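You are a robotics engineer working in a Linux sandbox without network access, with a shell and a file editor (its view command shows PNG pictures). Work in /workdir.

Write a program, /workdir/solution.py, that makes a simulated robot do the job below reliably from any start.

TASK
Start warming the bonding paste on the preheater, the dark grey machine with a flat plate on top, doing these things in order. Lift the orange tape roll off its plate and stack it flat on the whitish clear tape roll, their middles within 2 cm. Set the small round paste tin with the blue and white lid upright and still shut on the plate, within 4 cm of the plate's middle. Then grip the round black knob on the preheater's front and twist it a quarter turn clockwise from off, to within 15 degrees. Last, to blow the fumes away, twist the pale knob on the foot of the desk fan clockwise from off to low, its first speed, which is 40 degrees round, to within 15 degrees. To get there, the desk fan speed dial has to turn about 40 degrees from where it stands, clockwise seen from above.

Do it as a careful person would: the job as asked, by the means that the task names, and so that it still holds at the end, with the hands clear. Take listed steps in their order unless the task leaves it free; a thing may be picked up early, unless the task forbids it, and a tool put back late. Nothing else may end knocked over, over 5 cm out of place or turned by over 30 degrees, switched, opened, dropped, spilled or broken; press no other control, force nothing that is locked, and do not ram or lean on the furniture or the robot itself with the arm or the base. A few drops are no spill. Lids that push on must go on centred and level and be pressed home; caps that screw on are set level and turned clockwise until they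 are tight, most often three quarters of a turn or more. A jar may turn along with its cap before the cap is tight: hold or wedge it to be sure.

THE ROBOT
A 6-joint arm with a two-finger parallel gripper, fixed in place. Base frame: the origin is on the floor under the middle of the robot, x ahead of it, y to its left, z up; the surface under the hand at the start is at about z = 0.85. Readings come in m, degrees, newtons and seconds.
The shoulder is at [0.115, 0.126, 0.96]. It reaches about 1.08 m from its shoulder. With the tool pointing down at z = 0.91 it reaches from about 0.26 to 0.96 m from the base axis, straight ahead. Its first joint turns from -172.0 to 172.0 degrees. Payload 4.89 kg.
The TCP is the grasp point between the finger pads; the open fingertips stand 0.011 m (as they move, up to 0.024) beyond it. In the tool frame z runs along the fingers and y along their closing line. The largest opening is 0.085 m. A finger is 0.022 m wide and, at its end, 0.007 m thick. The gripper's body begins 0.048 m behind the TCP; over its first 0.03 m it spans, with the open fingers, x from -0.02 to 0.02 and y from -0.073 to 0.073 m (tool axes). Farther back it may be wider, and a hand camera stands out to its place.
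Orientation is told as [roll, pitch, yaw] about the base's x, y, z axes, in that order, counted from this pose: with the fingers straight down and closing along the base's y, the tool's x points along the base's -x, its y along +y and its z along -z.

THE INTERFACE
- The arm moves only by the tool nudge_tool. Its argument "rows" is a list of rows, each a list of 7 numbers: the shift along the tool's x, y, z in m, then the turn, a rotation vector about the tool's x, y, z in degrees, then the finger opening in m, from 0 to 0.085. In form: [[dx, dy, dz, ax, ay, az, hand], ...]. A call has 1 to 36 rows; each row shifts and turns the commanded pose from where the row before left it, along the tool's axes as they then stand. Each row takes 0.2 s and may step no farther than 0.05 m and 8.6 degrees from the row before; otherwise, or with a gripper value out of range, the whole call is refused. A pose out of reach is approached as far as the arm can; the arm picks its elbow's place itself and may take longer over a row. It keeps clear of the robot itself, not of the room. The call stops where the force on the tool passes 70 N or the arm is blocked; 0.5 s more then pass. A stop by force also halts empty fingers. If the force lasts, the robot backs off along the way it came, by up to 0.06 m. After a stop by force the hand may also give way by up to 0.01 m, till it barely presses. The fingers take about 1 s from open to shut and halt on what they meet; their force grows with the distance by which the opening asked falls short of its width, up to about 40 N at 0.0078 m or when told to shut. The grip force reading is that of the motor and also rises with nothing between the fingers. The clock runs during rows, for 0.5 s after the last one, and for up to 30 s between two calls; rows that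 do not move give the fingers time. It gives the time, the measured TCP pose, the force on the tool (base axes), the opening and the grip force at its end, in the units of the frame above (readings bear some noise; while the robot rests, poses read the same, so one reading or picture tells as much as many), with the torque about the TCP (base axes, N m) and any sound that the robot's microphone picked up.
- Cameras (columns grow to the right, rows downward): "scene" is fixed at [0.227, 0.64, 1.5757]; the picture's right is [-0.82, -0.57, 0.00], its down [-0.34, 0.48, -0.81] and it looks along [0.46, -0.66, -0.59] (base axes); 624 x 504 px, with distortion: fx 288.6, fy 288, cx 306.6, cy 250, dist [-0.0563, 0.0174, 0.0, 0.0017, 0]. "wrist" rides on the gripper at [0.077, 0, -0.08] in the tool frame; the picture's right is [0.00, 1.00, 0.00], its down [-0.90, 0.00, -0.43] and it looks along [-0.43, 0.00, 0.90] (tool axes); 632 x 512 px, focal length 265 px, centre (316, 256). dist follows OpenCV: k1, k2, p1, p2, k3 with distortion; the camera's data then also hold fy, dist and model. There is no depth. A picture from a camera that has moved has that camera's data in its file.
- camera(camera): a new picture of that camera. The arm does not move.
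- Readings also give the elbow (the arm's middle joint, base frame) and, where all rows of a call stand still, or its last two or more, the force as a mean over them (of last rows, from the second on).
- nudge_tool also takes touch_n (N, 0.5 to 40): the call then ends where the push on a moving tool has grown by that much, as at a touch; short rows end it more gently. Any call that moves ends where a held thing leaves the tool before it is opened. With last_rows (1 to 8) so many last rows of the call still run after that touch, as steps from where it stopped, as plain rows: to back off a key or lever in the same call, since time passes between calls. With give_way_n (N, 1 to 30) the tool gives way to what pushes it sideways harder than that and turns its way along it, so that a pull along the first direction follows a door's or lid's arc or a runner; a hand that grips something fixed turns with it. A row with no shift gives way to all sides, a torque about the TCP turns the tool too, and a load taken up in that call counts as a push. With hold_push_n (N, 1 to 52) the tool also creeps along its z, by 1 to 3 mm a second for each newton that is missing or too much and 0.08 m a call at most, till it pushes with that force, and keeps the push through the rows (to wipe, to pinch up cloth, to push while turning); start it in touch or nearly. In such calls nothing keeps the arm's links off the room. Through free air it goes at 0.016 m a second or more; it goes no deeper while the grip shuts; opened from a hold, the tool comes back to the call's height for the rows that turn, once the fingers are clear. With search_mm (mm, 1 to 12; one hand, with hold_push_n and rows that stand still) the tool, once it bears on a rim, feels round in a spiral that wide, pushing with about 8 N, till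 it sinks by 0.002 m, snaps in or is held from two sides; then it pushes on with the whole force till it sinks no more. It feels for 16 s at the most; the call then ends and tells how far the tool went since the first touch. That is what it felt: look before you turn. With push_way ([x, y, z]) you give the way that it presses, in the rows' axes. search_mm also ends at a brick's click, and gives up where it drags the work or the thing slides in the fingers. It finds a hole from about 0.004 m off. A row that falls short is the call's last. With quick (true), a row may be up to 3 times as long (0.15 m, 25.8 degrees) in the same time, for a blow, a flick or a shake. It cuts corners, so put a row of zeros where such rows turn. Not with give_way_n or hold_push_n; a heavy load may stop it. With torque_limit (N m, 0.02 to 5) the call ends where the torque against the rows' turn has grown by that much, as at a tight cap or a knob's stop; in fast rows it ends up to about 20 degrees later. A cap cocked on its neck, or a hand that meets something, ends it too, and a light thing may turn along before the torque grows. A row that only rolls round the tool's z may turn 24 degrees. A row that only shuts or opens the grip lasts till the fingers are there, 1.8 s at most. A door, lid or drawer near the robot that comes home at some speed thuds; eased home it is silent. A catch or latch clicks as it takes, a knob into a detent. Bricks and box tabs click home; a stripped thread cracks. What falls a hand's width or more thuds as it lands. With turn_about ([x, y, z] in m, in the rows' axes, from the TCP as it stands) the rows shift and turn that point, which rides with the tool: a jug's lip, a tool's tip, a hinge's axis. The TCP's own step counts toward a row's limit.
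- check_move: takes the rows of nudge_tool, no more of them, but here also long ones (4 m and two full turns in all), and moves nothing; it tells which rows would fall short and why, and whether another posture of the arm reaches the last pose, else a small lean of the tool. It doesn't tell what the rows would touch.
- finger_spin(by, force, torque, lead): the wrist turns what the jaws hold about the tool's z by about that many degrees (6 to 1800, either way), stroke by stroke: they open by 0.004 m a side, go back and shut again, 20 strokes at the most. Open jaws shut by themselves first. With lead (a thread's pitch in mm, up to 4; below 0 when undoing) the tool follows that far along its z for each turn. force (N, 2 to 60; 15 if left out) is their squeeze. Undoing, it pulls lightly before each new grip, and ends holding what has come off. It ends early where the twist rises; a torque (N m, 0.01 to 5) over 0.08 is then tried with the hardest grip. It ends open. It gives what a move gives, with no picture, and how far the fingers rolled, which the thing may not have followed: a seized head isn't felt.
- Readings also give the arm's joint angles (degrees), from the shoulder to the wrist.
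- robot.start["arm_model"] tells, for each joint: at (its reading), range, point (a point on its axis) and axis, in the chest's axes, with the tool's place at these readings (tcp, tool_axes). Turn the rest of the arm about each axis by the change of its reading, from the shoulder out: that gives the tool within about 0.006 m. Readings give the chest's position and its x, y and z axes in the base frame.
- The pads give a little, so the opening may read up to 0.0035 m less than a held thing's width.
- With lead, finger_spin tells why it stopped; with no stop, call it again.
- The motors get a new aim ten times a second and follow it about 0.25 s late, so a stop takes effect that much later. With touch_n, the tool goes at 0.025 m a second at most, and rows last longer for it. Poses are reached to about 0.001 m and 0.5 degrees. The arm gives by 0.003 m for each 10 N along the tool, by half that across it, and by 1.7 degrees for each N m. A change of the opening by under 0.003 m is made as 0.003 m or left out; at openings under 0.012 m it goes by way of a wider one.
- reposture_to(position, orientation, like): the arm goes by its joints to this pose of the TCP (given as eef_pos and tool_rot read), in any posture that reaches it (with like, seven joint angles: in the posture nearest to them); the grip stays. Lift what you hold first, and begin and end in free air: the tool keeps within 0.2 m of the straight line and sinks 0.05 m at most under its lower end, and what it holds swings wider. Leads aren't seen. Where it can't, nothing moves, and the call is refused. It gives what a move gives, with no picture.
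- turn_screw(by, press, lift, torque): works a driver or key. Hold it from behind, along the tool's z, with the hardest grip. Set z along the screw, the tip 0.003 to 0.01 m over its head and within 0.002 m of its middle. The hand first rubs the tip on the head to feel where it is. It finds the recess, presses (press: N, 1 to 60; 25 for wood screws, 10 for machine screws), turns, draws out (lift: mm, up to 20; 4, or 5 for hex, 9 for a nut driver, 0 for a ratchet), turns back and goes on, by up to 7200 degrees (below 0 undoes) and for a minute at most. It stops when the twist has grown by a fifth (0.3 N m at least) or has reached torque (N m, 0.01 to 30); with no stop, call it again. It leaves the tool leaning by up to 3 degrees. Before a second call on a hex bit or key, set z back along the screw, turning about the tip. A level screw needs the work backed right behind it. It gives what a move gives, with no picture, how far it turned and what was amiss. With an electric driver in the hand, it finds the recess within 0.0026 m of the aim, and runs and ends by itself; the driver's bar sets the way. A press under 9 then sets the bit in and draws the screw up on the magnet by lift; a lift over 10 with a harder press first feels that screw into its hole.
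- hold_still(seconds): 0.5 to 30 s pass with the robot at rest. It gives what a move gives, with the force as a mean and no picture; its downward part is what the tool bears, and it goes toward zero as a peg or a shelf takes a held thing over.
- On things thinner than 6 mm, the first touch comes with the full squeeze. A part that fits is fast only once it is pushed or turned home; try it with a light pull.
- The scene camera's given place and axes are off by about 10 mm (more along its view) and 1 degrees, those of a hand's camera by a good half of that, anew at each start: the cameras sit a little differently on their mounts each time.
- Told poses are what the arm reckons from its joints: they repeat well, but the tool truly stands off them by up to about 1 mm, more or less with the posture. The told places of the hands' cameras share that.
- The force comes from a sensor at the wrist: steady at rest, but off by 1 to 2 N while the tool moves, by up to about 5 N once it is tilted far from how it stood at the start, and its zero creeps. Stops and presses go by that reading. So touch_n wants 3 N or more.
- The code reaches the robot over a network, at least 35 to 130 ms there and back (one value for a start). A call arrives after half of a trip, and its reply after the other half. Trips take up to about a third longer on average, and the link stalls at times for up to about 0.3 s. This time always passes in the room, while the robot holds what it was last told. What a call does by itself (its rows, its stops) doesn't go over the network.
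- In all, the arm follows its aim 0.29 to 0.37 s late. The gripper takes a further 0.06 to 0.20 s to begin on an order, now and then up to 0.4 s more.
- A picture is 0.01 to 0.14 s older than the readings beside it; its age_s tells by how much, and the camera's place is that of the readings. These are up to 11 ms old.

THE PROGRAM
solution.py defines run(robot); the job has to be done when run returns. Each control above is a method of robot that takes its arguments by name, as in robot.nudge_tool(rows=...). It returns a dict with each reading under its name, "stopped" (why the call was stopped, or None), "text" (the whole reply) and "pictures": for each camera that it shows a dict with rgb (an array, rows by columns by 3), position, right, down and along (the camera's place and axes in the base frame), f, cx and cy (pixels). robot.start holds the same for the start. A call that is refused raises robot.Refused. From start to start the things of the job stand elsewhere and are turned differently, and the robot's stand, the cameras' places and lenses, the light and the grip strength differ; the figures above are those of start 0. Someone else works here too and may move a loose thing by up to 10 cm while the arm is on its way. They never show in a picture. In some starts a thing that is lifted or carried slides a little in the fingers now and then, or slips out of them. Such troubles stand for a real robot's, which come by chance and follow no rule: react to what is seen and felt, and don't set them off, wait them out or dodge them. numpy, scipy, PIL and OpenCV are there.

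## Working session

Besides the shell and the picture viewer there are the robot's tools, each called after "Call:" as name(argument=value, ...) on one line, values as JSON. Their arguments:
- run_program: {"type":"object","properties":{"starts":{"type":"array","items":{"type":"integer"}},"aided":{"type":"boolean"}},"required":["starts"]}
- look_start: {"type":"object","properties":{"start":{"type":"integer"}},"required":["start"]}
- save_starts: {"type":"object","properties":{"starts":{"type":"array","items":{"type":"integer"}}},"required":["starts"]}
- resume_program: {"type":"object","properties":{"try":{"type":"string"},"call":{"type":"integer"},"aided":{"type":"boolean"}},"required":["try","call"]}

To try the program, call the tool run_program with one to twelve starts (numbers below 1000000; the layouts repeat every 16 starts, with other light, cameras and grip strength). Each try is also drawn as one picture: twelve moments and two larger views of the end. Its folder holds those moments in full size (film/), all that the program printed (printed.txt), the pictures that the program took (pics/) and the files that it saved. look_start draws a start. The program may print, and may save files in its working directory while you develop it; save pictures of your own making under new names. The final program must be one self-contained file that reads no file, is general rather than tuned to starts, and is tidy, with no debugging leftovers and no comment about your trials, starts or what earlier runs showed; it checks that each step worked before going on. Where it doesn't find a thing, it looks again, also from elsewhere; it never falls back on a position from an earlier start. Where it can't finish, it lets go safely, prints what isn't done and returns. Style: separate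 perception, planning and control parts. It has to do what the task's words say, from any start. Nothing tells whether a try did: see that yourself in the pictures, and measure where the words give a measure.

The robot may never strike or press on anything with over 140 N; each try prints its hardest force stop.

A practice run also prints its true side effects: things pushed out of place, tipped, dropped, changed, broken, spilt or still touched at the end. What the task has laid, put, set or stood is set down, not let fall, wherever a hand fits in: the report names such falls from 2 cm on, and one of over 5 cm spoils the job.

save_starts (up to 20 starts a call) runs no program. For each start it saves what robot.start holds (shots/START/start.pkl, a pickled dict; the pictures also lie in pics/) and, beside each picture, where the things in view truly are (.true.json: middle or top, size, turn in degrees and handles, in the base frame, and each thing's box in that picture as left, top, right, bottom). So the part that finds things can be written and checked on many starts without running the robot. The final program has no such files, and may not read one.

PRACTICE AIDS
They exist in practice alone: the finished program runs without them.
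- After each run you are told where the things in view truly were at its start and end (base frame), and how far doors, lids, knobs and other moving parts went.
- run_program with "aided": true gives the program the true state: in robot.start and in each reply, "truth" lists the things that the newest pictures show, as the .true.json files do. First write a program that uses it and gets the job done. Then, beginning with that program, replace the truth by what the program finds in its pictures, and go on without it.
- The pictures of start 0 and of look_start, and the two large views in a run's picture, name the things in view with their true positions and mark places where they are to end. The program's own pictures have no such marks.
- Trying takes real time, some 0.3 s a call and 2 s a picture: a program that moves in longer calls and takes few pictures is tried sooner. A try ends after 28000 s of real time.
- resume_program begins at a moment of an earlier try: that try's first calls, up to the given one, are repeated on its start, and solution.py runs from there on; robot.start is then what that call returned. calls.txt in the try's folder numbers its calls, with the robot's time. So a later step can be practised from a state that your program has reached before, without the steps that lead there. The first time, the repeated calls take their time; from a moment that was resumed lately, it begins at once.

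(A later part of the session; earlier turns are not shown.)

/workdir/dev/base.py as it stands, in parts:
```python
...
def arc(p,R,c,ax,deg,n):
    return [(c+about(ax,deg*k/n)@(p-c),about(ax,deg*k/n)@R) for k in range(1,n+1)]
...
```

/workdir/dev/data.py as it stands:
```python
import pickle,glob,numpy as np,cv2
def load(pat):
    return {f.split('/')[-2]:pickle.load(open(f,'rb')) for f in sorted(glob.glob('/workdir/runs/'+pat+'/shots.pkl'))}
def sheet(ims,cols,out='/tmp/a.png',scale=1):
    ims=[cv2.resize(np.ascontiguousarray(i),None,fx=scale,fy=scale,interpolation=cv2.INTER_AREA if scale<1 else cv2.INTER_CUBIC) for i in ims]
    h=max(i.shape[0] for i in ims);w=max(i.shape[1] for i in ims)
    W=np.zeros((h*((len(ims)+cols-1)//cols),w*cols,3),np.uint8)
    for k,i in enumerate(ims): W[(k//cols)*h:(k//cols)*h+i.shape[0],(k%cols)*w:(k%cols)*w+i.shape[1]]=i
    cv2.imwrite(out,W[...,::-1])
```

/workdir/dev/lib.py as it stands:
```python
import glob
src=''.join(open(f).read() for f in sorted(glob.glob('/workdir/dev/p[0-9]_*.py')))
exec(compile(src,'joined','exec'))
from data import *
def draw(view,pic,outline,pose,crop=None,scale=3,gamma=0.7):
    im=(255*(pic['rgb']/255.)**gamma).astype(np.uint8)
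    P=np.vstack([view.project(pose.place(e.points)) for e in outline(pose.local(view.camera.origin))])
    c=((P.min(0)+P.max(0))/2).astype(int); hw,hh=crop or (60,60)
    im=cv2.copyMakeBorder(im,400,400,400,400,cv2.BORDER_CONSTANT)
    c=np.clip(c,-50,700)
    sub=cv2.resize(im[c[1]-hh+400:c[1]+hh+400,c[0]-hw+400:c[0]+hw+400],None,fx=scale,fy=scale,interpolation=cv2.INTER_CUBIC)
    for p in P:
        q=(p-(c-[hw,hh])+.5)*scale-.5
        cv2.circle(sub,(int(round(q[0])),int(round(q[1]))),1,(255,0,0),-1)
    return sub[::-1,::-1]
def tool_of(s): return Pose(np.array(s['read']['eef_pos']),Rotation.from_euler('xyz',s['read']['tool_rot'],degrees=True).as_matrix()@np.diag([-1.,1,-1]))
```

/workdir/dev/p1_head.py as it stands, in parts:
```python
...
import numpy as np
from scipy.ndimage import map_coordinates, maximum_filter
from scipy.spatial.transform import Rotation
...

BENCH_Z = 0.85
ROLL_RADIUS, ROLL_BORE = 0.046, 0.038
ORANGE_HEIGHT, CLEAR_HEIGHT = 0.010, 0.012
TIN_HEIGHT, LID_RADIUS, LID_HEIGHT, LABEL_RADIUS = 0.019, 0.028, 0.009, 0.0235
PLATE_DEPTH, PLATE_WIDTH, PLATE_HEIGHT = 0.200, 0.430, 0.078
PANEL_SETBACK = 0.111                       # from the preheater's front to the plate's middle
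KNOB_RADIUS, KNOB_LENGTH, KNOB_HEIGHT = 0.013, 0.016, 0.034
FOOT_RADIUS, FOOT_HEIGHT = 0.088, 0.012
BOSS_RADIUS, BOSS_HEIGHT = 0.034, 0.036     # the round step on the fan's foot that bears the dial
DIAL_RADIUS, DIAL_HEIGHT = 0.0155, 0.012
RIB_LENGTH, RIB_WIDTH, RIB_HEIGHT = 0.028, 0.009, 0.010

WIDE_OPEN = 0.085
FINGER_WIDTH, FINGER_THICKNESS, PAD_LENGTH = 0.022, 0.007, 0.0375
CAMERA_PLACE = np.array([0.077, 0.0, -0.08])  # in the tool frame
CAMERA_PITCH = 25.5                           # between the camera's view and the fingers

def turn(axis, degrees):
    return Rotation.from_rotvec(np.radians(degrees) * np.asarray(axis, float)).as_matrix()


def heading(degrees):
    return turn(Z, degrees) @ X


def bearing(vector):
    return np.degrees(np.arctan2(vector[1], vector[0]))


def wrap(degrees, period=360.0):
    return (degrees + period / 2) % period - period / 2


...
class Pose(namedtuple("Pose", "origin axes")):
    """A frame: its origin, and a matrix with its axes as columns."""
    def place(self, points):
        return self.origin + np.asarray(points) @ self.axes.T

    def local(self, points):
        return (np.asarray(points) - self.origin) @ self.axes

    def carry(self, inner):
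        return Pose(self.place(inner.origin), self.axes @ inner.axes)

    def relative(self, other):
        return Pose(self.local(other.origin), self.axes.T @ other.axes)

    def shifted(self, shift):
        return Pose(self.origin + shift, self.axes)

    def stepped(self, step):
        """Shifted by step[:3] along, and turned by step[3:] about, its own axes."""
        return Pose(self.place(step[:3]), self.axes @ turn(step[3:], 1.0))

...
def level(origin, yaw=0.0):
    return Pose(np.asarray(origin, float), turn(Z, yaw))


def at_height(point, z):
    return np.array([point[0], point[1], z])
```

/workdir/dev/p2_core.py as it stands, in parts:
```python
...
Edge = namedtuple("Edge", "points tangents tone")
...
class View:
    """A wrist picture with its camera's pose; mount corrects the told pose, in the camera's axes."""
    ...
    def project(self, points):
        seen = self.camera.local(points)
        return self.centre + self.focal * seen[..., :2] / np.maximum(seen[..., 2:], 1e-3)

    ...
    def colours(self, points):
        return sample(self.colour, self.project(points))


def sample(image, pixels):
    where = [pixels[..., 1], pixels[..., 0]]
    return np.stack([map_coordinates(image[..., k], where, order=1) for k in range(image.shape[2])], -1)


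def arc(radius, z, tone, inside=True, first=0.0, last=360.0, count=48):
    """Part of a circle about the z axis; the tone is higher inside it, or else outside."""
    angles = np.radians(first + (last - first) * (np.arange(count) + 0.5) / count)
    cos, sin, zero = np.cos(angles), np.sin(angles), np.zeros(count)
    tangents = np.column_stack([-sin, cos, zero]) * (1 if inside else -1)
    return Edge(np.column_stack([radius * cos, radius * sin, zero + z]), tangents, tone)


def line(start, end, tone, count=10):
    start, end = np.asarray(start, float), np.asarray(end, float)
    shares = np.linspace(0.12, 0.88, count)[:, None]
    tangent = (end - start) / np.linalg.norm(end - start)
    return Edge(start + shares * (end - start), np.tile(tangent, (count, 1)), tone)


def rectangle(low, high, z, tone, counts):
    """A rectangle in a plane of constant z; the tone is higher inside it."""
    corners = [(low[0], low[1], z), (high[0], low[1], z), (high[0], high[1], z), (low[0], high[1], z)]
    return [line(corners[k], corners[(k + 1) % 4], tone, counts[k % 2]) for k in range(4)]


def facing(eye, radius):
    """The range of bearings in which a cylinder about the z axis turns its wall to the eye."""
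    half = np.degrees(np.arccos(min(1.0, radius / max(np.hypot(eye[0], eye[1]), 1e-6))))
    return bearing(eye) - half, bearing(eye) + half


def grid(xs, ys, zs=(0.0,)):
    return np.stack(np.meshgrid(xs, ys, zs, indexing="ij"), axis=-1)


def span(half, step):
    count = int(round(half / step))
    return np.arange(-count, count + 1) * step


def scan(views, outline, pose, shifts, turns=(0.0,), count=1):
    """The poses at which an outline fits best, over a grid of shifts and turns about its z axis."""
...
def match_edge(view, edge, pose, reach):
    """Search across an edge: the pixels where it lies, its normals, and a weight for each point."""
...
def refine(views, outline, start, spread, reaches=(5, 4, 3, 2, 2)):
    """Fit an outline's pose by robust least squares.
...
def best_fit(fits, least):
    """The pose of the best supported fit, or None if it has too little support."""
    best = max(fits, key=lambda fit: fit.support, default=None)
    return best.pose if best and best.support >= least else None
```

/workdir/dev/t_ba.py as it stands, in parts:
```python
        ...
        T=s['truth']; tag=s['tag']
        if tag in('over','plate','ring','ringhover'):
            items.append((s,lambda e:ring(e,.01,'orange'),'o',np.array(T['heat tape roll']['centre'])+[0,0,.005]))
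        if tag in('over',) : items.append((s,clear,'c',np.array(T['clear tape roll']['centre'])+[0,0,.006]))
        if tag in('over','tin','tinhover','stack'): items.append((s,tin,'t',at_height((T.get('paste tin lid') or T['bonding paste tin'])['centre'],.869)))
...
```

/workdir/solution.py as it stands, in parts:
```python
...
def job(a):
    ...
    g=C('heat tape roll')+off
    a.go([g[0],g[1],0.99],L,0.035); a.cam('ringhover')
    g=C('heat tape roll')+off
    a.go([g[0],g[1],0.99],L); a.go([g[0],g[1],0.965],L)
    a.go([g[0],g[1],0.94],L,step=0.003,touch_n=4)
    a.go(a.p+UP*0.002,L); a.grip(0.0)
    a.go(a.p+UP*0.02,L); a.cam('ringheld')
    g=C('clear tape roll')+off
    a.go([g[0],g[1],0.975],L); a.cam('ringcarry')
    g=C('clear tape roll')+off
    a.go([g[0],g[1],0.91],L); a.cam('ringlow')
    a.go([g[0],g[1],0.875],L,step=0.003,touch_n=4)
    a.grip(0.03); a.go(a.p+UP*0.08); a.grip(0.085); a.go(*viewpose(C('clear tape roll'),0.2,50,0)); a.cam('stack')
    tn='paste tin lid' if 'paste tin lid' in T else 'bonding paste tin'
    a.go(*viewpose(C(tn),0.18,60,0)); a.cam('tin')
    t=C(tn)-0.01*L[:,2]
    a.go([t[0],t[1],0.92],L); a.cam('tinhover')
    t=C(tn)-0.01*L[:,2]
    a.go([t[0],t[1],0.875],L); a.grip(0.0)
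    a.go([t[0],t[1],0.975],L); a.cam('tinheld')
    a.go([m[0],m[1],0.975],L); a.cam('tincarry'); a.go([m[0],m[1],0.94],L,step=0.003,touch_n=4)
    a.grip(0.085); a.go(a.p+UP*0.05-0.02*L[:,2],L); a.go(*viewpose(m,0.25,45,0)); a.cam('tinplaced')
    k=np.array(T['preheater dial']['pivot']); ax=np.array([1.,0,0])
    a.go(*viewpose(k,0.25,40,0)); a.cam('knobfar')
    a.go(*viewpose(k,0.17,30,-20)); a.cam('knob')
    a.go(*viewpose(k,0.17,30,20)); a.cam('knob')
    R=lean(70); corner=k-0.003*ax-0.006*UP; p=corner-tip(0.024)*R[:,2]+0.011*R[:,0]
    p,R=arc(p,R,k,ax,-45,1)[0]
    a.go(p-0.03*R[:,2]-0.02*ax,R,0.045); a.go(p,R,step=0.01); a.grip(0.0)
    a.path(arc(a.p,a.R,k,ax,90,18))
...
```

View /tmp/a.png

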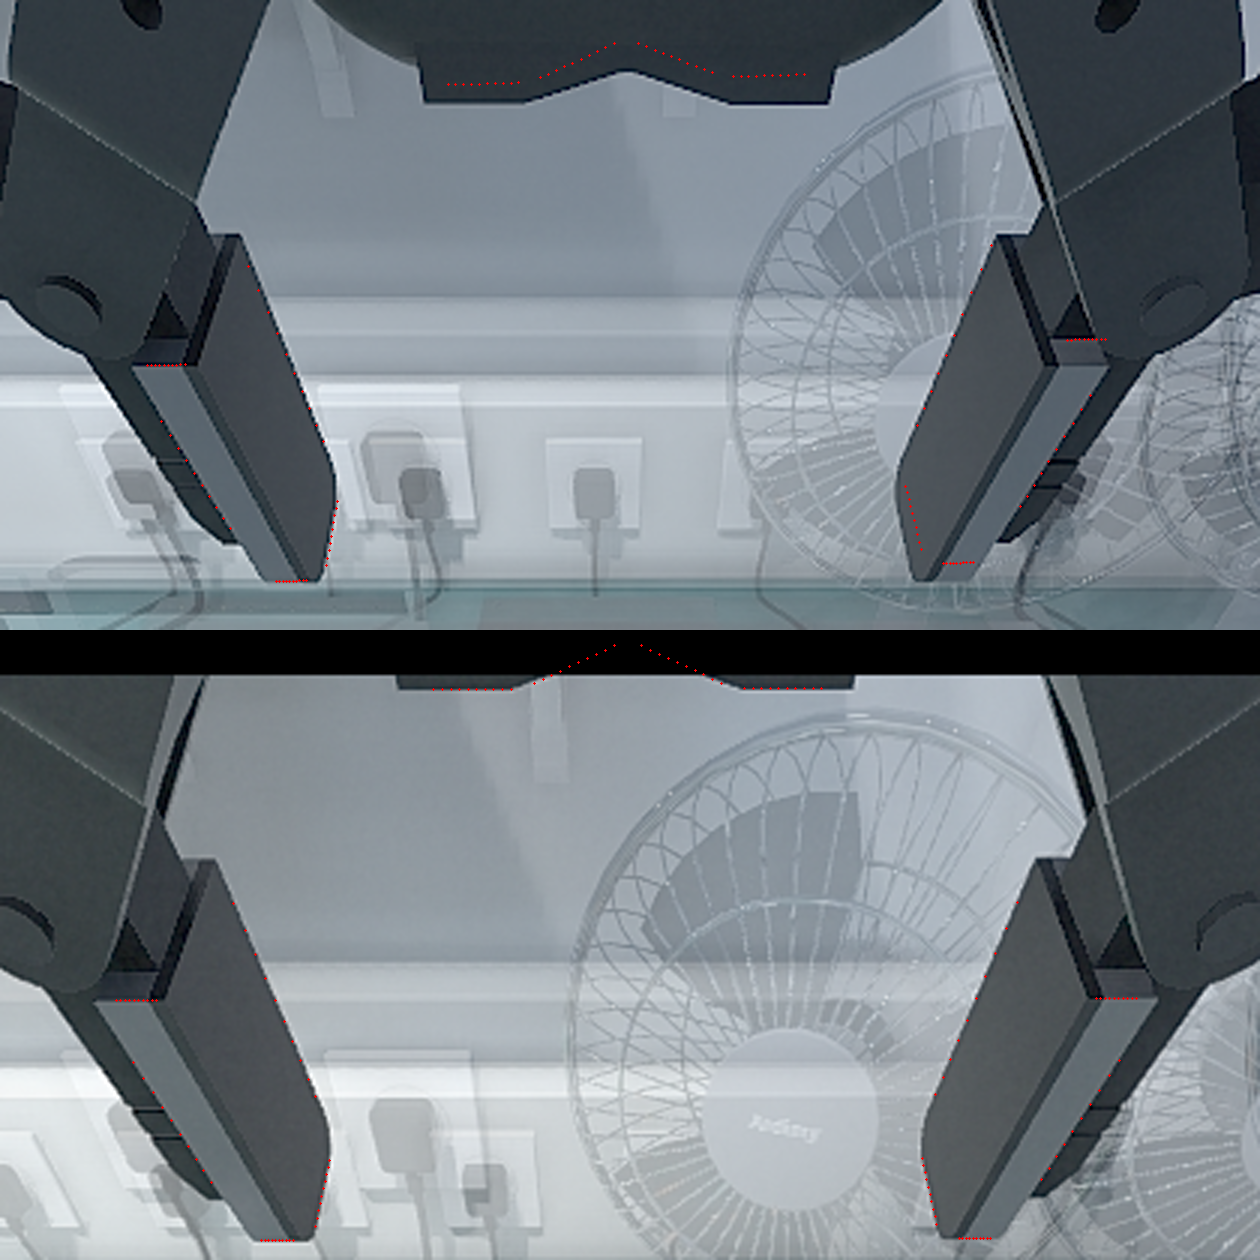

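```bash
cd /workdir/dev; cat > p3_things.py <<'E'
# ----------------------------------------------------------------------------------------------
# Perception: the things of the job
# ----------------------------------------------------------------------------------------------

# Edges of the open hand's left half in the tool frame: of a finger pad, and of the palm.
HAND_EDGES = [
    ((-0.011, 0.0433, -0.026), (-0.011, 0.0433, 0.008)),
    ((-0.008, 0.043, 0.0109), (0.008, 0.043, 0.0109)),
    ((0.011, 0.0435, 0.0081), (0.011, 0.049, 0.0081)),
    ((0.011, 0.0435, -0.0261), (0.011, 0.0485, -0.0261)),
    ((0.011, 0.050, -0.022), (0.011, 0.050, 0.0)),
    ((0.0103, 0.0072, -0.0485), (0.0103, 0.0142, -0.0485)),
    ((0.011, 0.0, -0.0513), (0.011, 0.0072, -0.0488)),
]


def find_mount(pictures):
    """How the wrist camera truly sits, from where the open hand shows in its pictures."""
    camera = Pose(CAMERA_PLACE, turn(Y, -CAMERA_PITCH) @ np.column_stack([Y, -X, Z]))
    edges = []
    for start, end in np.array(HAND_EDGES):
        edges.append(line(camera.local(start), camera.local(end), "light"))
        edges.append(line(camera.local(end * [1, -1, 1]), camera.local(start * [1, -1, 1]), "light"))
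    blend = np.mean([picture["rgb"] for picture in pictures], axis=0)   # only the hand stays sharp
    view = View(dict(pictures[0], rgb=blend, position=np.zeros(3), right=X, down=Y, along=Z))
    shifts = grid(span(0.018, 0.001), span(0.018, 0.001), span(0.028, 0.002))
    guesses = scan([view], lambda eye: edges, view.camera, shifts, count=12)
    hand = best_fit([refine([view], lambda eye: edges, guess, [0.01] * 3 + [0.5] * 3) for guess in guesses], 0.55)
    return hand and hand.relative(view.camera)


E
cat > t_dim.py <<'E'
from lib import *
D=load('004_*'); M=pickle.load(open('mounts.pkl','rb')); I=level([0,0,0]); MM={}
for k in D:
    m=MM[k]=find_mount([s['pic'] for s in D[k] if s['tag'] in('over','plate')]); ref=I.stepped(M[k])
    print(k,'err@.15',np.round((m.place([0,0,.15])-ref.place([0,0,.15]))*1e3,1),'@.4',np.round((m.place([0,0,.4])-ref.place([0,0,.4]))*1e3,1))
pickle.dump({k:tuple(m) for k,m in MM.items()},open('mounts2.pkl','wb'))
def dial(eye):
    a,b=facing(eye,DIAL_RADIUS)
    return [arc(FOOT_RADIUS,FOOT_HEIGHT-BOSS_HEIGHT,'any')._replace(points=arc(FOOT_RADIUS,FOOT_HEIGHT-BOSS_HEIGHT,'any').points+[.05,0,0]),arc(BOSS_RADIUS,0,'any',count=24),arc(DIAL_RADIUS,0,'any',True,a,b,8),arc(DIAL_RADIUS,DIAL_HEIGHT,'any',count=16)]+rectangle((-RIB_LENGTH/2,-RIB_WIDTH/2),(RIB_LENGTH/2,RIB_WIDTH/2),DIAL_HEIGHT+RIB_HEIGHT,'any',(4,2))
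ims=[]
for k in ['004_start11','004_start2']:
    for s in D[k]:
        if s['tag'] in('fan','fannear'):
            v=View(s['pic'],MM[k]); p=level(s['truth']['desk fan speed dial']['pivot'],-25)
            ims.append(draw(v,s['pic'],lambda e:dial(e)[1:],p,(52,52),4,.8))
sheet(ims,3)
E
python3 t_dim.py
```

```text
004_start1 err@.15 [ 1.6 -0.3 -0.5] @.4 [ 0.9 -0.2 -0.5]
004_start11 err@.15 [-0.4  0.1 -0.1] @.4 [-0.9  0.3 -0.1]
004_start13 err@.15 [-1.2  0.3 -0.1] @.4 [-1.8  1.8 -0.1]
004_start2 err@.15 [-0.   1.1  0.3] @.4 [-0.   1.4  0.3]
004_start3 err@.15 [ 0.2 -0.1 -0.1] @.4 [ 0.3 -0.1 -0.1]
004_start5 err@.15 [-0.  -0.1 -1. ] @.4 [-0.7  0.9 -1. ]
004_start6 err@.15 [-1.   1.2 -0.8] @.4 [-1.6  3.1 -0.9]
004_start7 err@.15 [-1.2  1.3  0.5] @.4 [-1.4  4.   0.5]
```

View /tmp/a.png

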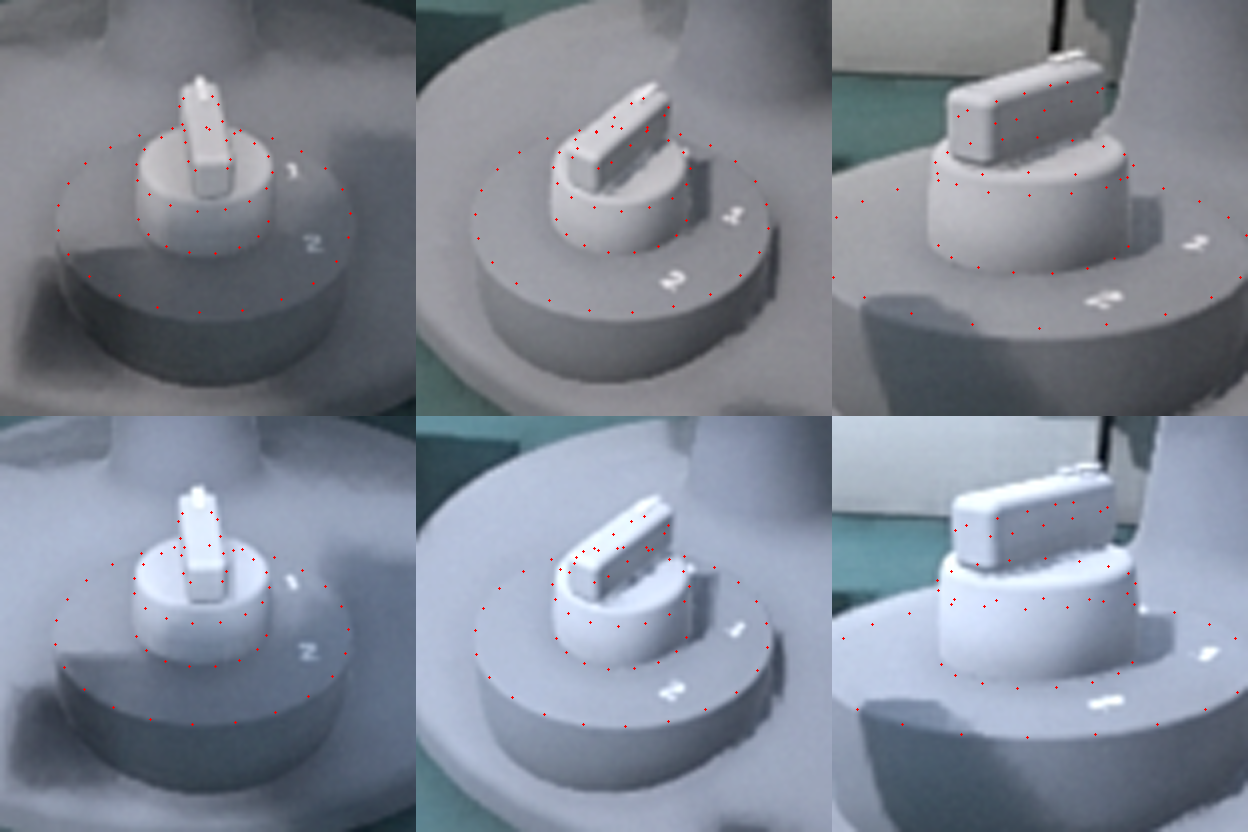

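```bash
cd /workdir/dev; cat >> lib.py <<'E'
from scipy.optimize import least_squares
def fitdims(items,make,x0,prior=.003,reaches=(4,3,2,2)):
    """items: (view,pose); make(x,eye)->edges"""
    x=np.array(x0,float)
    for reach in reaches:
        obs=[(v,p,p.local(v.camera.origin),[match_edge(v,e,p,reach) for e in make(x,p.local(v.camera.origin))]) for v,p in items]
        def res(x):
            return np.concatenate([((v.project(p.place(e.points))-px)*nr).sum(1)*w for v,p,eye,m in obs for e,(px,nr,w) in zip(make(x,eye),m)]+[(x-x0)/prior])
        R=least_squares(res,x,loss='soft_l1',x_scale=1e-3,diff_step=1e-3); x=R.x
    return np.round(x,4), np.round([np.mean([m[i][2].mean() for *_,m in obs]) for i in range(len(obs[0][3]))],2), round(float(np.median(abs(R.fun))),2)
def mounts():
    return {k:Pose(*m) for k,m in pickle.load(open('/workdir/dev/mounts2.pkl','rb')).items()}
E
cat > t_dim2.py <<'E'
from lib import *
D=load('004_*'); M=pickle.load(open('mounts.pkl','rb')); I=level([0,0,0])
def items(tags,f): return [(View(s['pic'],I.stepped(M[k])),f(s['truth'])) for k in D for s in D[k] if s['tag'] in tags]
fan=items(('fan','fannear','fanfar'),lambda T:level(T['desk fan speed dial']['pivot'],-25))
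def sides(r,z0,z1,eye,tone):
    a,b=facing(eye,r)
    return [line(r*heading(b)+z0*Z,r*heading(b)+z1*Z,tone,4),line(r*heading(a)+z1*Z,r*heading(a)+z0*Z,tone,4)]
def near(r,z,eye,tone,inside=True,n=16):
    a,b=facing(eye,r); return arc(r,z,tone,inside,a+5,b-5,n)
def far(r,z,eye,tone,inside=True,n=16):
    a,b=facing(eye,r); return arc(r,z,tone,inside,b+5,a+355,n)
print('dial r,z0,z1',fitdims(fan,lambda x,e:sides(x[0],x[1],x[2],e,'light')+[near(x[0],x[1],e,'light'),near(x[0],x[2],e,'light'),far(x[0],x[2],e,'light')],[.0155,.0001,.014]))
print('boss r,ztop,zbot',fitdims(fan,lambda x,e:[near(x[0],x[1],e,'light'),far(x[0],x[1],e,'any'),near(x[0],x[2],e,'light',False)]+sides(x[0],x[2],x[1],e,'any'),[.034,-.001,-.018]))
print('rib l,w,z',fitdims(fan,lambda x,e:rectangle((-x[0]/2,-x[1]/2),(x[0]/2,x[1]/2),x[2],'light',(8,3)),[.030,.009,.025]))
fan2=items(('fan','fanfar','over'),lambda T:level(T['desk fan speed dial']['pivot'],-25))
def foot(x,e):
    e=e-[x[2],0,0]; g=near(x[0],x[1],e,'grey',n=30); h=far(x[0],x[3],e,'grey',n=30)
    return [q._replace(points=q.points+[x[2],0,0]) for q in (g,h)]
print('foot r,z,off,ztop',fitdims(fan2,foot,[.085,-.034,.044,-.024],reaches=(10,8,6,4,2,2),prior=.01))
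tin=items(('tin','tinhover'),lambda T:level(at_height((T.get('paste tin lid') or T['bonding paste tin'])['centre'],.869)))
print('tin',fitdims(tin,lambda x,e:[arc(x[0],0,'red'),far(x[1],0,e,'blue'),near(x[1],x[2],e,'blue')],[.0235,.028,-.009]))
ring=items(('ring','plate'),lambda T:level(at_height(T['heat tape roll']['centre'],.938)))
print('ring',fitdims(ring,lambda x,e:[far(x[0],0,e,'orange'),near(x[0],x[2],e,'orange'),near(x[1],0,e,'orange',False)],[.046,.038,-.01]))
pl=items(('plate','over'),lambda T:level(T['preheater plate']['top']))
print('plate',fitdims(pl,lambda x,e:rectangle((x[0],x[1]),(x[2],x[3]),0,'any',(12,24)),[-.1,-.215,.1,.215]))
KA=np.column_stack([Z,Y,-X])
kn=items(('knob',),lambda T:Pose(np.array(T['preheater dial']['pivot']),KA))
print('pointer',fitdims(kn,lambda x,e:rectangle((x[0],-x[2]),(x[1],x[2]),x[3],'light',(8,2)),[.0005,.0115,.0011,.017]))
print('knob',fitdims(kn,lambda x,e:[arc(x[0],x[1],'any'),],[.013,.016]))
ims=[draw(v,s['pic'],lambda e:rectangle((.0005,-.0011),(.0115,.0011),.017,'light',(4,1))+[arc(.013,.016,'any',count=16),arc(.013,0,'any',count=16)],Pose(np.array(s['truth']['preheater dial']['pivot']),KA),(52,42),4,.6) for k in ['004_start11','004_start5'] for s in D[k] if s['tag'] in('knob','knobdone') for v in [View(s['pic'],I.stepped(M[k]))]]
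sheet(ims,3)
E
python3 t_dim2.py
```

```text
dial r,z0,z1 (array([0.0154, 0.    , 0.014 ]), array([0.67, 0.86, 0.58, 0.83, 0.65], dtype=float32), 0.41)
boss r,ztop,zbot (array([ 0.0346, -0.0011, -0.0203]), array([0.92, 0.49, 0.8 , 0.89, 0.83], dtype=float32), 0.41)
rib l,w,z (array([0.0322, 0.0087, 0.0255]), array([0.97, 0.84, 0.91, 0.81], dtype=float32), 0.47)
foot r,z,off,ztop (array([ 0.105 , -0.0339,  0.064 , -0.0227]), array([0.88, 0.87], dtype=float32), 0.33)
tin (array([ 0.0235,  0.0278, -0.0095]), array([1.  , 0.95, 0.94], dtype=float32), 0.39)
ring (array([ 0.0459,  0.0373, -0.012 ]), array([0.98, 0.89, 0.98], dtype=float32), 0.56)
plate (array([-0.1013, -0.214 ,  0.0963,  0.2132]), array([0.98, 0.96, 0.98, 0.94], dtype=float32), 0.33)
pointer (array([-0.0003,  0.011 ,  0.0014,  0.0185]), array([1.  , 0.93, 1.  , 0.99], dtype=float32), 0.48)
knob (array([0.0129, 0.0157]), array([0.86], dtype=float32), 0.64)
```

View /tmp/a.png

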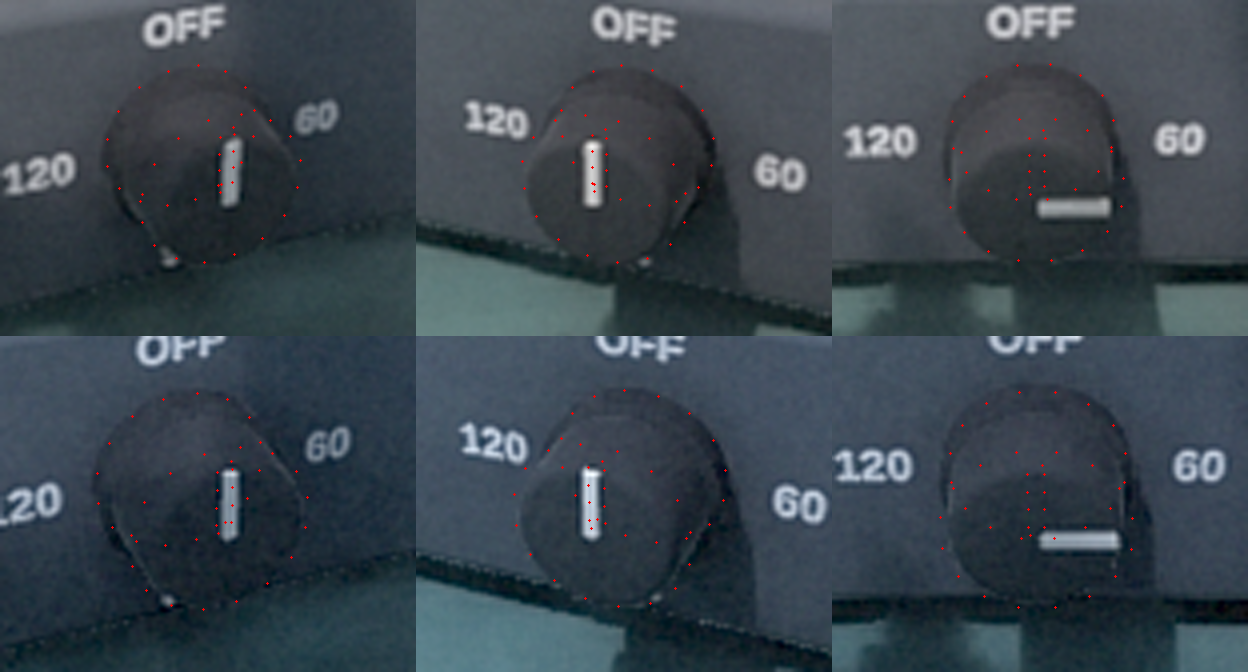

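```bash
cd /workdir/dev; python3 - <<'E'
import re
s=open('p1_head.py').read()
a=s.index('BENCH_Z = 0.85'); b=s.index('WIDE_OPEN')
s=s[:a]+'''BENCH_Z = 0.85
ROLL_RADIUS, ROLL_BORE = 0.046, 0.038
ORANGE_HEIGHT, CLEAR_HEIGHT = 0.010, 0.012
TIN_HEIGHT, LID_RADIUS, LID_HEIGHT, LABEL_RADIUS = 0.019, 0.028, 0.009, 0.0235
PLATE_DEPTH, PLATE_WIDTH, PLATE_HEIGHT = 0.200, 0.430, 0.078
PLATE_Z = BENCH_Z + PLATE_HEIGHT
PANEL_SETBACK = 0.111                       # from the preheater's front to the plate's middle
KNOB_RADIUS, KNOB_LENGTH, KNOB_HEIGHT = 0.013, 0.0185, 0.034
POINTER_LENGTH, POINTER_WIDTH = 0.0112, 0.0028
FOOT_RADIUS, FOOT_HEIGHT = 0.105, 0.013
BOSS_RADIUS, BOSS_HEIGHT, BOSS_WALL = 0.0346, 0.035, 0.019   # the step on the fan's foot that bears the dial
DIAL_RADIUS, DIAL_HEIGHT = 0.0154, 0.015
RIB_LENGTH, RIB_WIDTH, RIB_HEIGHT = 0.032, 0.0087, 0.0115
CAGE_RADIUS, CAGE_BOTTOM = 0.14, 0.12

'''+s[b:]
s=s.replace("import map_coordinates, maximum_filter","import maximum_filter")
open('p1_head.py','w').write(s)
s=open('p2_core.py').read()
a=s.index('def sample(');b=s.index('def rectangle(')
s=s[:a]+'''def sample(image, pixels):
    """The image's values at the pixels, with channels last; zero outside of it."""
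    flat = pixels.reshape(-1, 2).astype(np.float32)
    rows = np.pad(flat, ((0, -len(flat) % 512), (0, 0))).reshape(-1, 512, 2)
    values = cv2.remap(image, rows, None, cv2.INTER_LINEAR).reshape(-1, image.shape[2])
    return values[:len(flat)].reshape(*pixels.shape[:-1], -1)


def arc(radius, z, tone, first=0.0, last=360.0, count=40):
    """Part of a circle about the z axis; the tone is higher inside it."""
    angles = np.radians(first + (last - first) * (np.arange(count) + 0.5) / count)
    cos, sin, zero = np.cos(angles), np.sin(angles), np.zeros(count)
    return Edge(np.column_stack([radius * cos, radius * sin, zero + z]), np.column_stack([-sin, cos, zero]), tone)


def near_arc(eye, radius, z, tone, count=20, trim=5.0):
    first, last = facing(eye, radius)
    return arc(radius, z, tone, first + trim, last - trim, count)


def far_arc(eye, radius, z, tone, count=20, trim=5.0):
    first, last = facing(eye, radius)
    return arc(radius, z, tone, last + trim, first + 360 - trim, count)


def flanks(eye, radius, bottom, top, tone, count=4):
    """The two straight sides of a cylinder about the z axis; the tone is higher between them."""
    left, right = (radius * heading(angle) for angle in facing(eye, radius))
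    return [line(right + bottom * Z, right + top * Z, tone, count), line(left + top * Z, left + bottom * Z, tone, count)]


def inverse(edge):
    return edge._replace(tangents=-edge.tangents)


def line(start, end, tone, count=10):
    start, end = np.asarray(start, float), np.asarray(end, float)
    shares = np.linspace(0.12, 0.88, count)[:, None]
    tangent = (end - start) / np.linalg.norm(end - start)
    return Edge(start + shares * (end - start), np.tile(tangent, (count, 1)), tone)


'''+s[b:]
open('p2_core.py','w').write(s)
E
cat >> p3_things.py <<'E'
# Outlines take the eye's place in the thing's own frame. Rolls and tin have their origin in the
# middle of their underside.

def orange_outline(eye):
    return [far_arc(eye, ROLL_RADIUS, ORANGE_HEIGHT, "orange", 26), near_arc(eye, ROLL_RADIUS, 0, "orange"),
            inverse(near_arc(eye, ROLL_BORE, ORANGE_HEIGHT, "orange", 16, trim=10)),
            inverse(far_arc(eye, ROLL_BORE, 0, "orange", 18, trim=20))]


def clear_outline(eye):
    return [arc(ROLL_RADIUS, CLEAR_HEIGHT, "red"), inverse(arc(ROLL_BORE, CLEAR_HEIGHT, "red"))]


def covered_clear_outline(eye):
    """What shows of the clear roll under the orange one: where its walls meet the bench."""
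    return [near_arc(eye, ROLL_RADIUS, 0, "grey", trim=15), inverse(far_arc(eye, ROLL_BORE, 0, "grey", trim=40))]


def tin_outline(eye):
    return [arc(LABEL_RADIUS, TIN_HEIGHT, "red", count=30), inverse(arc(LABEL_RADIUS, TIN_HEIGHT, "blue", count=20)),
            far_arc(eye, LID_RADIUS, TIN_HEIGHT, "blue", 14),
            near_arc(eye, LID_RADIUS, TIN_HEIGHT - LID_HEIGHT, "blue", 12)]


def plate_outline(eye):
    corner = np.array([PLATE_DEPTH, PLATE_WIDTH]) / 2
    return rectangle(-corner, corner, 0, "any", (10, 14))


def pointer_outline(eye):
    """The knob's origin is on the panel, with z out of it and x along the white pointer."""
    return rectangle((0, -POINTER_WIDTH / 2), (POINTER_LENGTH, POINTER_WIDTH / 2), KNOB_LENGTH, "light", (8, 2))


def foot_outline(eye):
    return [near_arc(eye, FOOT_RADIUS, 0.002, "grey", 30), far_arc(eye, FOOT_RADIUS, FOOT_HEIGHT, "grey", 30)]


def dial_body_outline(eye):
    """The dial's origin is on top of the boss, with z up and x along its rib."""
    return [near_arc(eye, DIAL_RADIUS, 0.001, "light", 14), near_arc(eye, DIAL_RADIUS, DIAL_HEIGHT, "light", 8),
            far_arc(eye, DIAL_RADIUS, DIAL_HEIGHT, "light", 10), *flanks(eye, DIAL_RADIUS, 0, DIAL_HEIGHT, "light"),
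            near_arc(eye, BOSS_RADIUS, 0, "light", 18), *flanks(eye, BOSS_RADIUS, -BOSS_WALL, 0, "any")]


def rib_outline(eye):
    corner = np.array([RIB_LENGTH, RIB_WIDTH]) / 2
    return rectangle(-corner, corner, DIAL_HEIGHT + RIB_HEIGHT, "light", (10, 3))


def search_area(near, heights):
    """Where to scan for a thing: round a point if one is given, else all over the bench in reach."""
    if near is None:
        return level([0.75, 0.05, 0.0]), grid(span(0.34, 0.004), span(0.52, 0.004), heights)
    return level(at_height(near, 0.0)), grid(span(0.13, 0.003), span(0.13, 0.003), heights)


def find_loose(views, outline, near, heights, least):
    """The pose of a round thing that lies flat at one of the heights, or leans near one."""
    base, shifts = search_area(near, heights)
    lying = base.shifted(heights[0] * Z)
    guesses = scan(views, outline, lying, shifts - heights[0] * Z, count=6)
    flat = [refine(views, outline, guess, [0.006, 0.006, 0.001, 0, 0, 0]) for guess in guesses]
    free = [refine(views, outline, guess, [0.01, 0.01, 0.01, 10, 10, 0], (8, 6, 5, 4, 3, 2, 2)) for guess in guesses]
    return best_fit(flat + [fit._replace(support=fit.support - 0.08) for fit in free], least)


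def find_orange_roll(views, near=None):
    return find_loose(views, orange_outline, near, (BENCH_Z, BENCH_Z + CLEAR_HEIGHT, PLATE_Z), 0.5)


def find_tin(views, near=None):
    return find_loose(views, tin_outline, near, (BENCH_Z, PLATE_Z), 0.6)


def find_clear_roll(views, near=None, outline=clear_outline, least=0.45):
    base, shifts = search_area(near, (0.0,))
    guesses = scan(views, outline, base.shifted(BENCH_Z * Z), shifts, count=6)
    return best_fit([refine(views, outline, guess, [0.006, 0.006, 0, 0, 0, 0], (3, 2, 2)) for guess in guesses], least)


def find_preheater(views):
    """The middle of the plate's top, with x pointing from the preheater's front to its back."""
    shifts = grid(span(0.24, 0.006), span(0.42, 0.006))
    guesses = scan(views[:1], plate_outline, level([0.80, 0.05, PLATE_Z]), shifts, span(40, 2.0), count=8)
    return best_fit([refine(views, plate_outline, guess, [0.01, 0.01, 0, 0, 0, 2]) for guess in guesses], 0.6)


def find_knob(views, preheater):
    """The knob's frame while its pointer stands at off, straight up."""
    panel = preheater.carry(Pose(np.array([-PANEL_SETBACK, 0, KNOB_HEIGHT - PLATE_HEIGHT]), np.column_stack([Z, Y, -X])))
    shifts = grid(span(0.002, 0.001), span(PLATE_WIDTH / 2, 0.001), span(0.008, 0.001))
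    guesses = scan(views, pointer_outline, panel, shifts, count=8)
    fits = [refine(views, pointer_outline, guess, [0.001, 0.003, 0.003, 0, 0, 0], (2, 2, 2)) for guess in guesses]
    return best_fit([fit for fit in fits if shows_pointer(views, fit.pose)], 0.6)


def shows_pointer(views, knob):
    """Whether the pointer is clearly lighter than all the rest of the knob's face."""
    pointer = knob.place(line(KNOB_LENGTH * Z, KNOB_LENGTH * Z + POINTER_LENGTH * X, None).points)
    face = knob.place(arc(0.6 * KNOB_RADIUS, KNOB_LENGTH, None, 45, 315).points)
    return all(np.median(view.colours(pointer).mean(axis=1)) > view.colours(face).mean(axis=1).max() + 0.3
               for view in views)


def read_knob(views, knob):
    """How far the knob stands clockwise from off, or None."""
    guesses = scan(views, pointer_outline, knob, grid(span(0.003, 0.001), span(0.003, 0.001)), span(180, 4.0), count=4)
    fits = [refine(views, pointer_outline, guess, [0.002, 0.002, 0, 0, 0, 5], (2, 2, 2)) for guess in guesses]
    turned = best_fit([fit for fit in fits if shows_pointer(views, fit.pose)], 0.6)
    return turned and -bearing(knob.relative(turned).axes[:, 0])


def find_fan_foot(views):
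    base, shifts = search_area(None, (0.0,))
    guesses = scan(views, foot_outline, base.shifted(BENCH_Z * Z), shifts, count=6)
    return best_fit([refine(views, foot_outline, guess, [0.01, 0.01, 0, 0, 0, 0]) for guess in guesses], 0.35)


def find_dial(views, foot):
    """The dial's frame; its x axis lies along the rib, either way."""
    shifts = grid(span(FOOT_RADIUS - 0.02, 0.002), span(FOOT_RADIUS - 0.02, 0.002))
    guesses = scan(views, dial_body_outline, foot.shifted(BOSS_HEIGHT * Z), shifts, count=5)
    body = best_fit([refine(views, dial_body_outline, guess, [0.003, 0.003, 0.0005, 0, 0, 0], (3, 2, 2))
                     for guess in guesses], 0.4)
    if body is None:
        return None
    guesses = scan(views, rib_outline, body, grid(span(0.001, 0.001), span(0.001, 0.001)), span(90, 3.0), count=3)
    rib = best_fit([refine(views, rib_outline, guess, [0.001, 0.001, 0.001, 0, 0, 5], (2, 2, 2)) for guess in guesses], 0.4)
    return rib and Pose(body.origin, rib.axes)


E
cat > t_find.py <<'E'
import lib,time,sys
from lib import *
D=load(sys.argv[1]); sel=sys.argv[2].split(',')
try: MM=mounts()
except: MM={}
log=[]
bf=lib.best_fit
def spy(fits,least):
    fits=sorted(fits,key=lambda f:-f.support)
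    other=[f.support for f in fits if np.linalg.norm(f.pose.origin-fits[0].pose.origin)>.012]
    log.append((round(fits[0].support,2) if fits else None,round(other[0],2) if other else 0)); return bf(fits,least)
lib.best_fit=spy
R={}
def rep(name,k,p,t,extra=None):
    e=np.r_[(p.origin-t)*1e3,p.tilt if extra is None else extra] if p else np.full(4,np.nan)
    R.setdefault(name,[]).append((k,e,log[-1],time.time()-t0))
for k,S in D.items():
    if k not in MM: MM[k]=find_mount([s['pic'] for s in S if s['tag'] in('over','plate')]); pickle.dump({k:tuple(m) for k,m in MM.items()},open('mounts2.pkl','wb'))
    V=lambda *tags:[View(s['pic'],MM[k]) for s in S if s['tag'] in tags]
    T=lambda tag:[s for s in S if s['tag']==tag][-1]['truth']
    def c(tag,n):
        t=T(tag)
        if n=='tin': 
            l=t.get('paste tin lid'); return np.array(l['centre'])-[0,0,.015] if l else np.array(t['bonding paste tin']['centre'])-[0,0,.008]
        n={'o':'heat tape roll','c':'clear tape roll'}[n]; return np.array(t[n]['centre'])-[0,0,t[n]['size'][2]/2]
    pre=level(T('over')['preheater plate']['top']); piv=np.array(T('fan')['desk fan speed dial']['pivot']); foot=level(at_height(piv+.064*heading(-25),.85))
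    for name,f,n,tags in [('orange',find_orange_roll,'o',['over','ring','ringhover','stack','end']),('clear',find_clear_roll,'c',['over','ringcarry','ringlow']),('tin',find_tin,'tin',['over','tin','tinhover','tinplaced','end'])]:
        if name in sel:
            for tag in tags:
                t0=time.time(); t=c(tag,n); rep(name+' '+tag,k,f(V(tag),None if tag in('over','end') else t+[.02,.03,0]),t)
    if 'cover' in sel:
        t0=time.time(); t=c('stack','c'); rep('cover',k,find_clear_roll(V('stack'),t+[.01,0,0],covered_clear_outline,.1),t)
    if 'plate' in sel:
        for tag in('over','plate'):
            t0=time.time(); p=find_preheater(V(tag)); rep('plate '+tag,k,p,pre.origin,p and bearing(p.axes[:,0]))
    if 'knob' in sel:
        for tag in('plate','knobfar','knob'):
            t0=time.time(); p=find_knob(V(tag),pre.shifted([-.002,0,0])); rep('knob '+tag,k,p,T('knob')['preheater dial']['pivot'],0)
        a=read_knob(V('knobdone'),p); rep('knob read',k,p,p.origin,a-T('knobdone')['preheater dial']['now'])
    if 'fan' in sel:
        t0=time.time(); rep('foot',k,find_fan_foot(V('over')),foot.origin)
        for tag in('plate','fanfar','fan','fannear','fandone'):
            t0=time.time(); p=find_dial(V(tag),foot); rep('dial '+tag,k,p,piv-[0,0,.001],p and wrap(-bearing(p.axes[:,0])-25-T(tag)['desk fan speed dial']['now'],180))
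np.set_printoptions(precision=1,suppress=True,linewidth=200)
for n,L in R.items():
    E=np.array([l[1] for l in L]); bad=[(l[0],l[1],l[2]) for l in L if not (np.abs(l[1])<5).all()]; E=E[(np.abs(E)<5).all(1)]
    print(f'{n:16s}',*(('mean',E.mean(0),'max',np.abs(E).max(0)) if len(E) else ()),'sup',min(l[2][0] or 0 for l in L),'2nd',max(l[2][1] for l in L),'t %.1f'%np.mean([l[3] for l in L]),bad or '')
E
time python3 t_find.py '004_*' orange,clear,tin,cover,plate,knob,fan
```

```text
Traceback (most recent call last):
  File "/workdir/dev/t_find.py", line 39, in <module>
    a=read_knob(V('knobdone'),p); rep('knob read',k,p,p.origin,a-T('knobdone')['preheater dial']['now'])
                                                               ~^~~~~~~~~~~~~~~~~~~~~~~~~~~~~~~~~~~~~~~
TypeError: unsupported operand type(s) for -: 'NoneType' and 'float'

real	1m52.943s
user	2m4.202s
sys	0m10.538s
```

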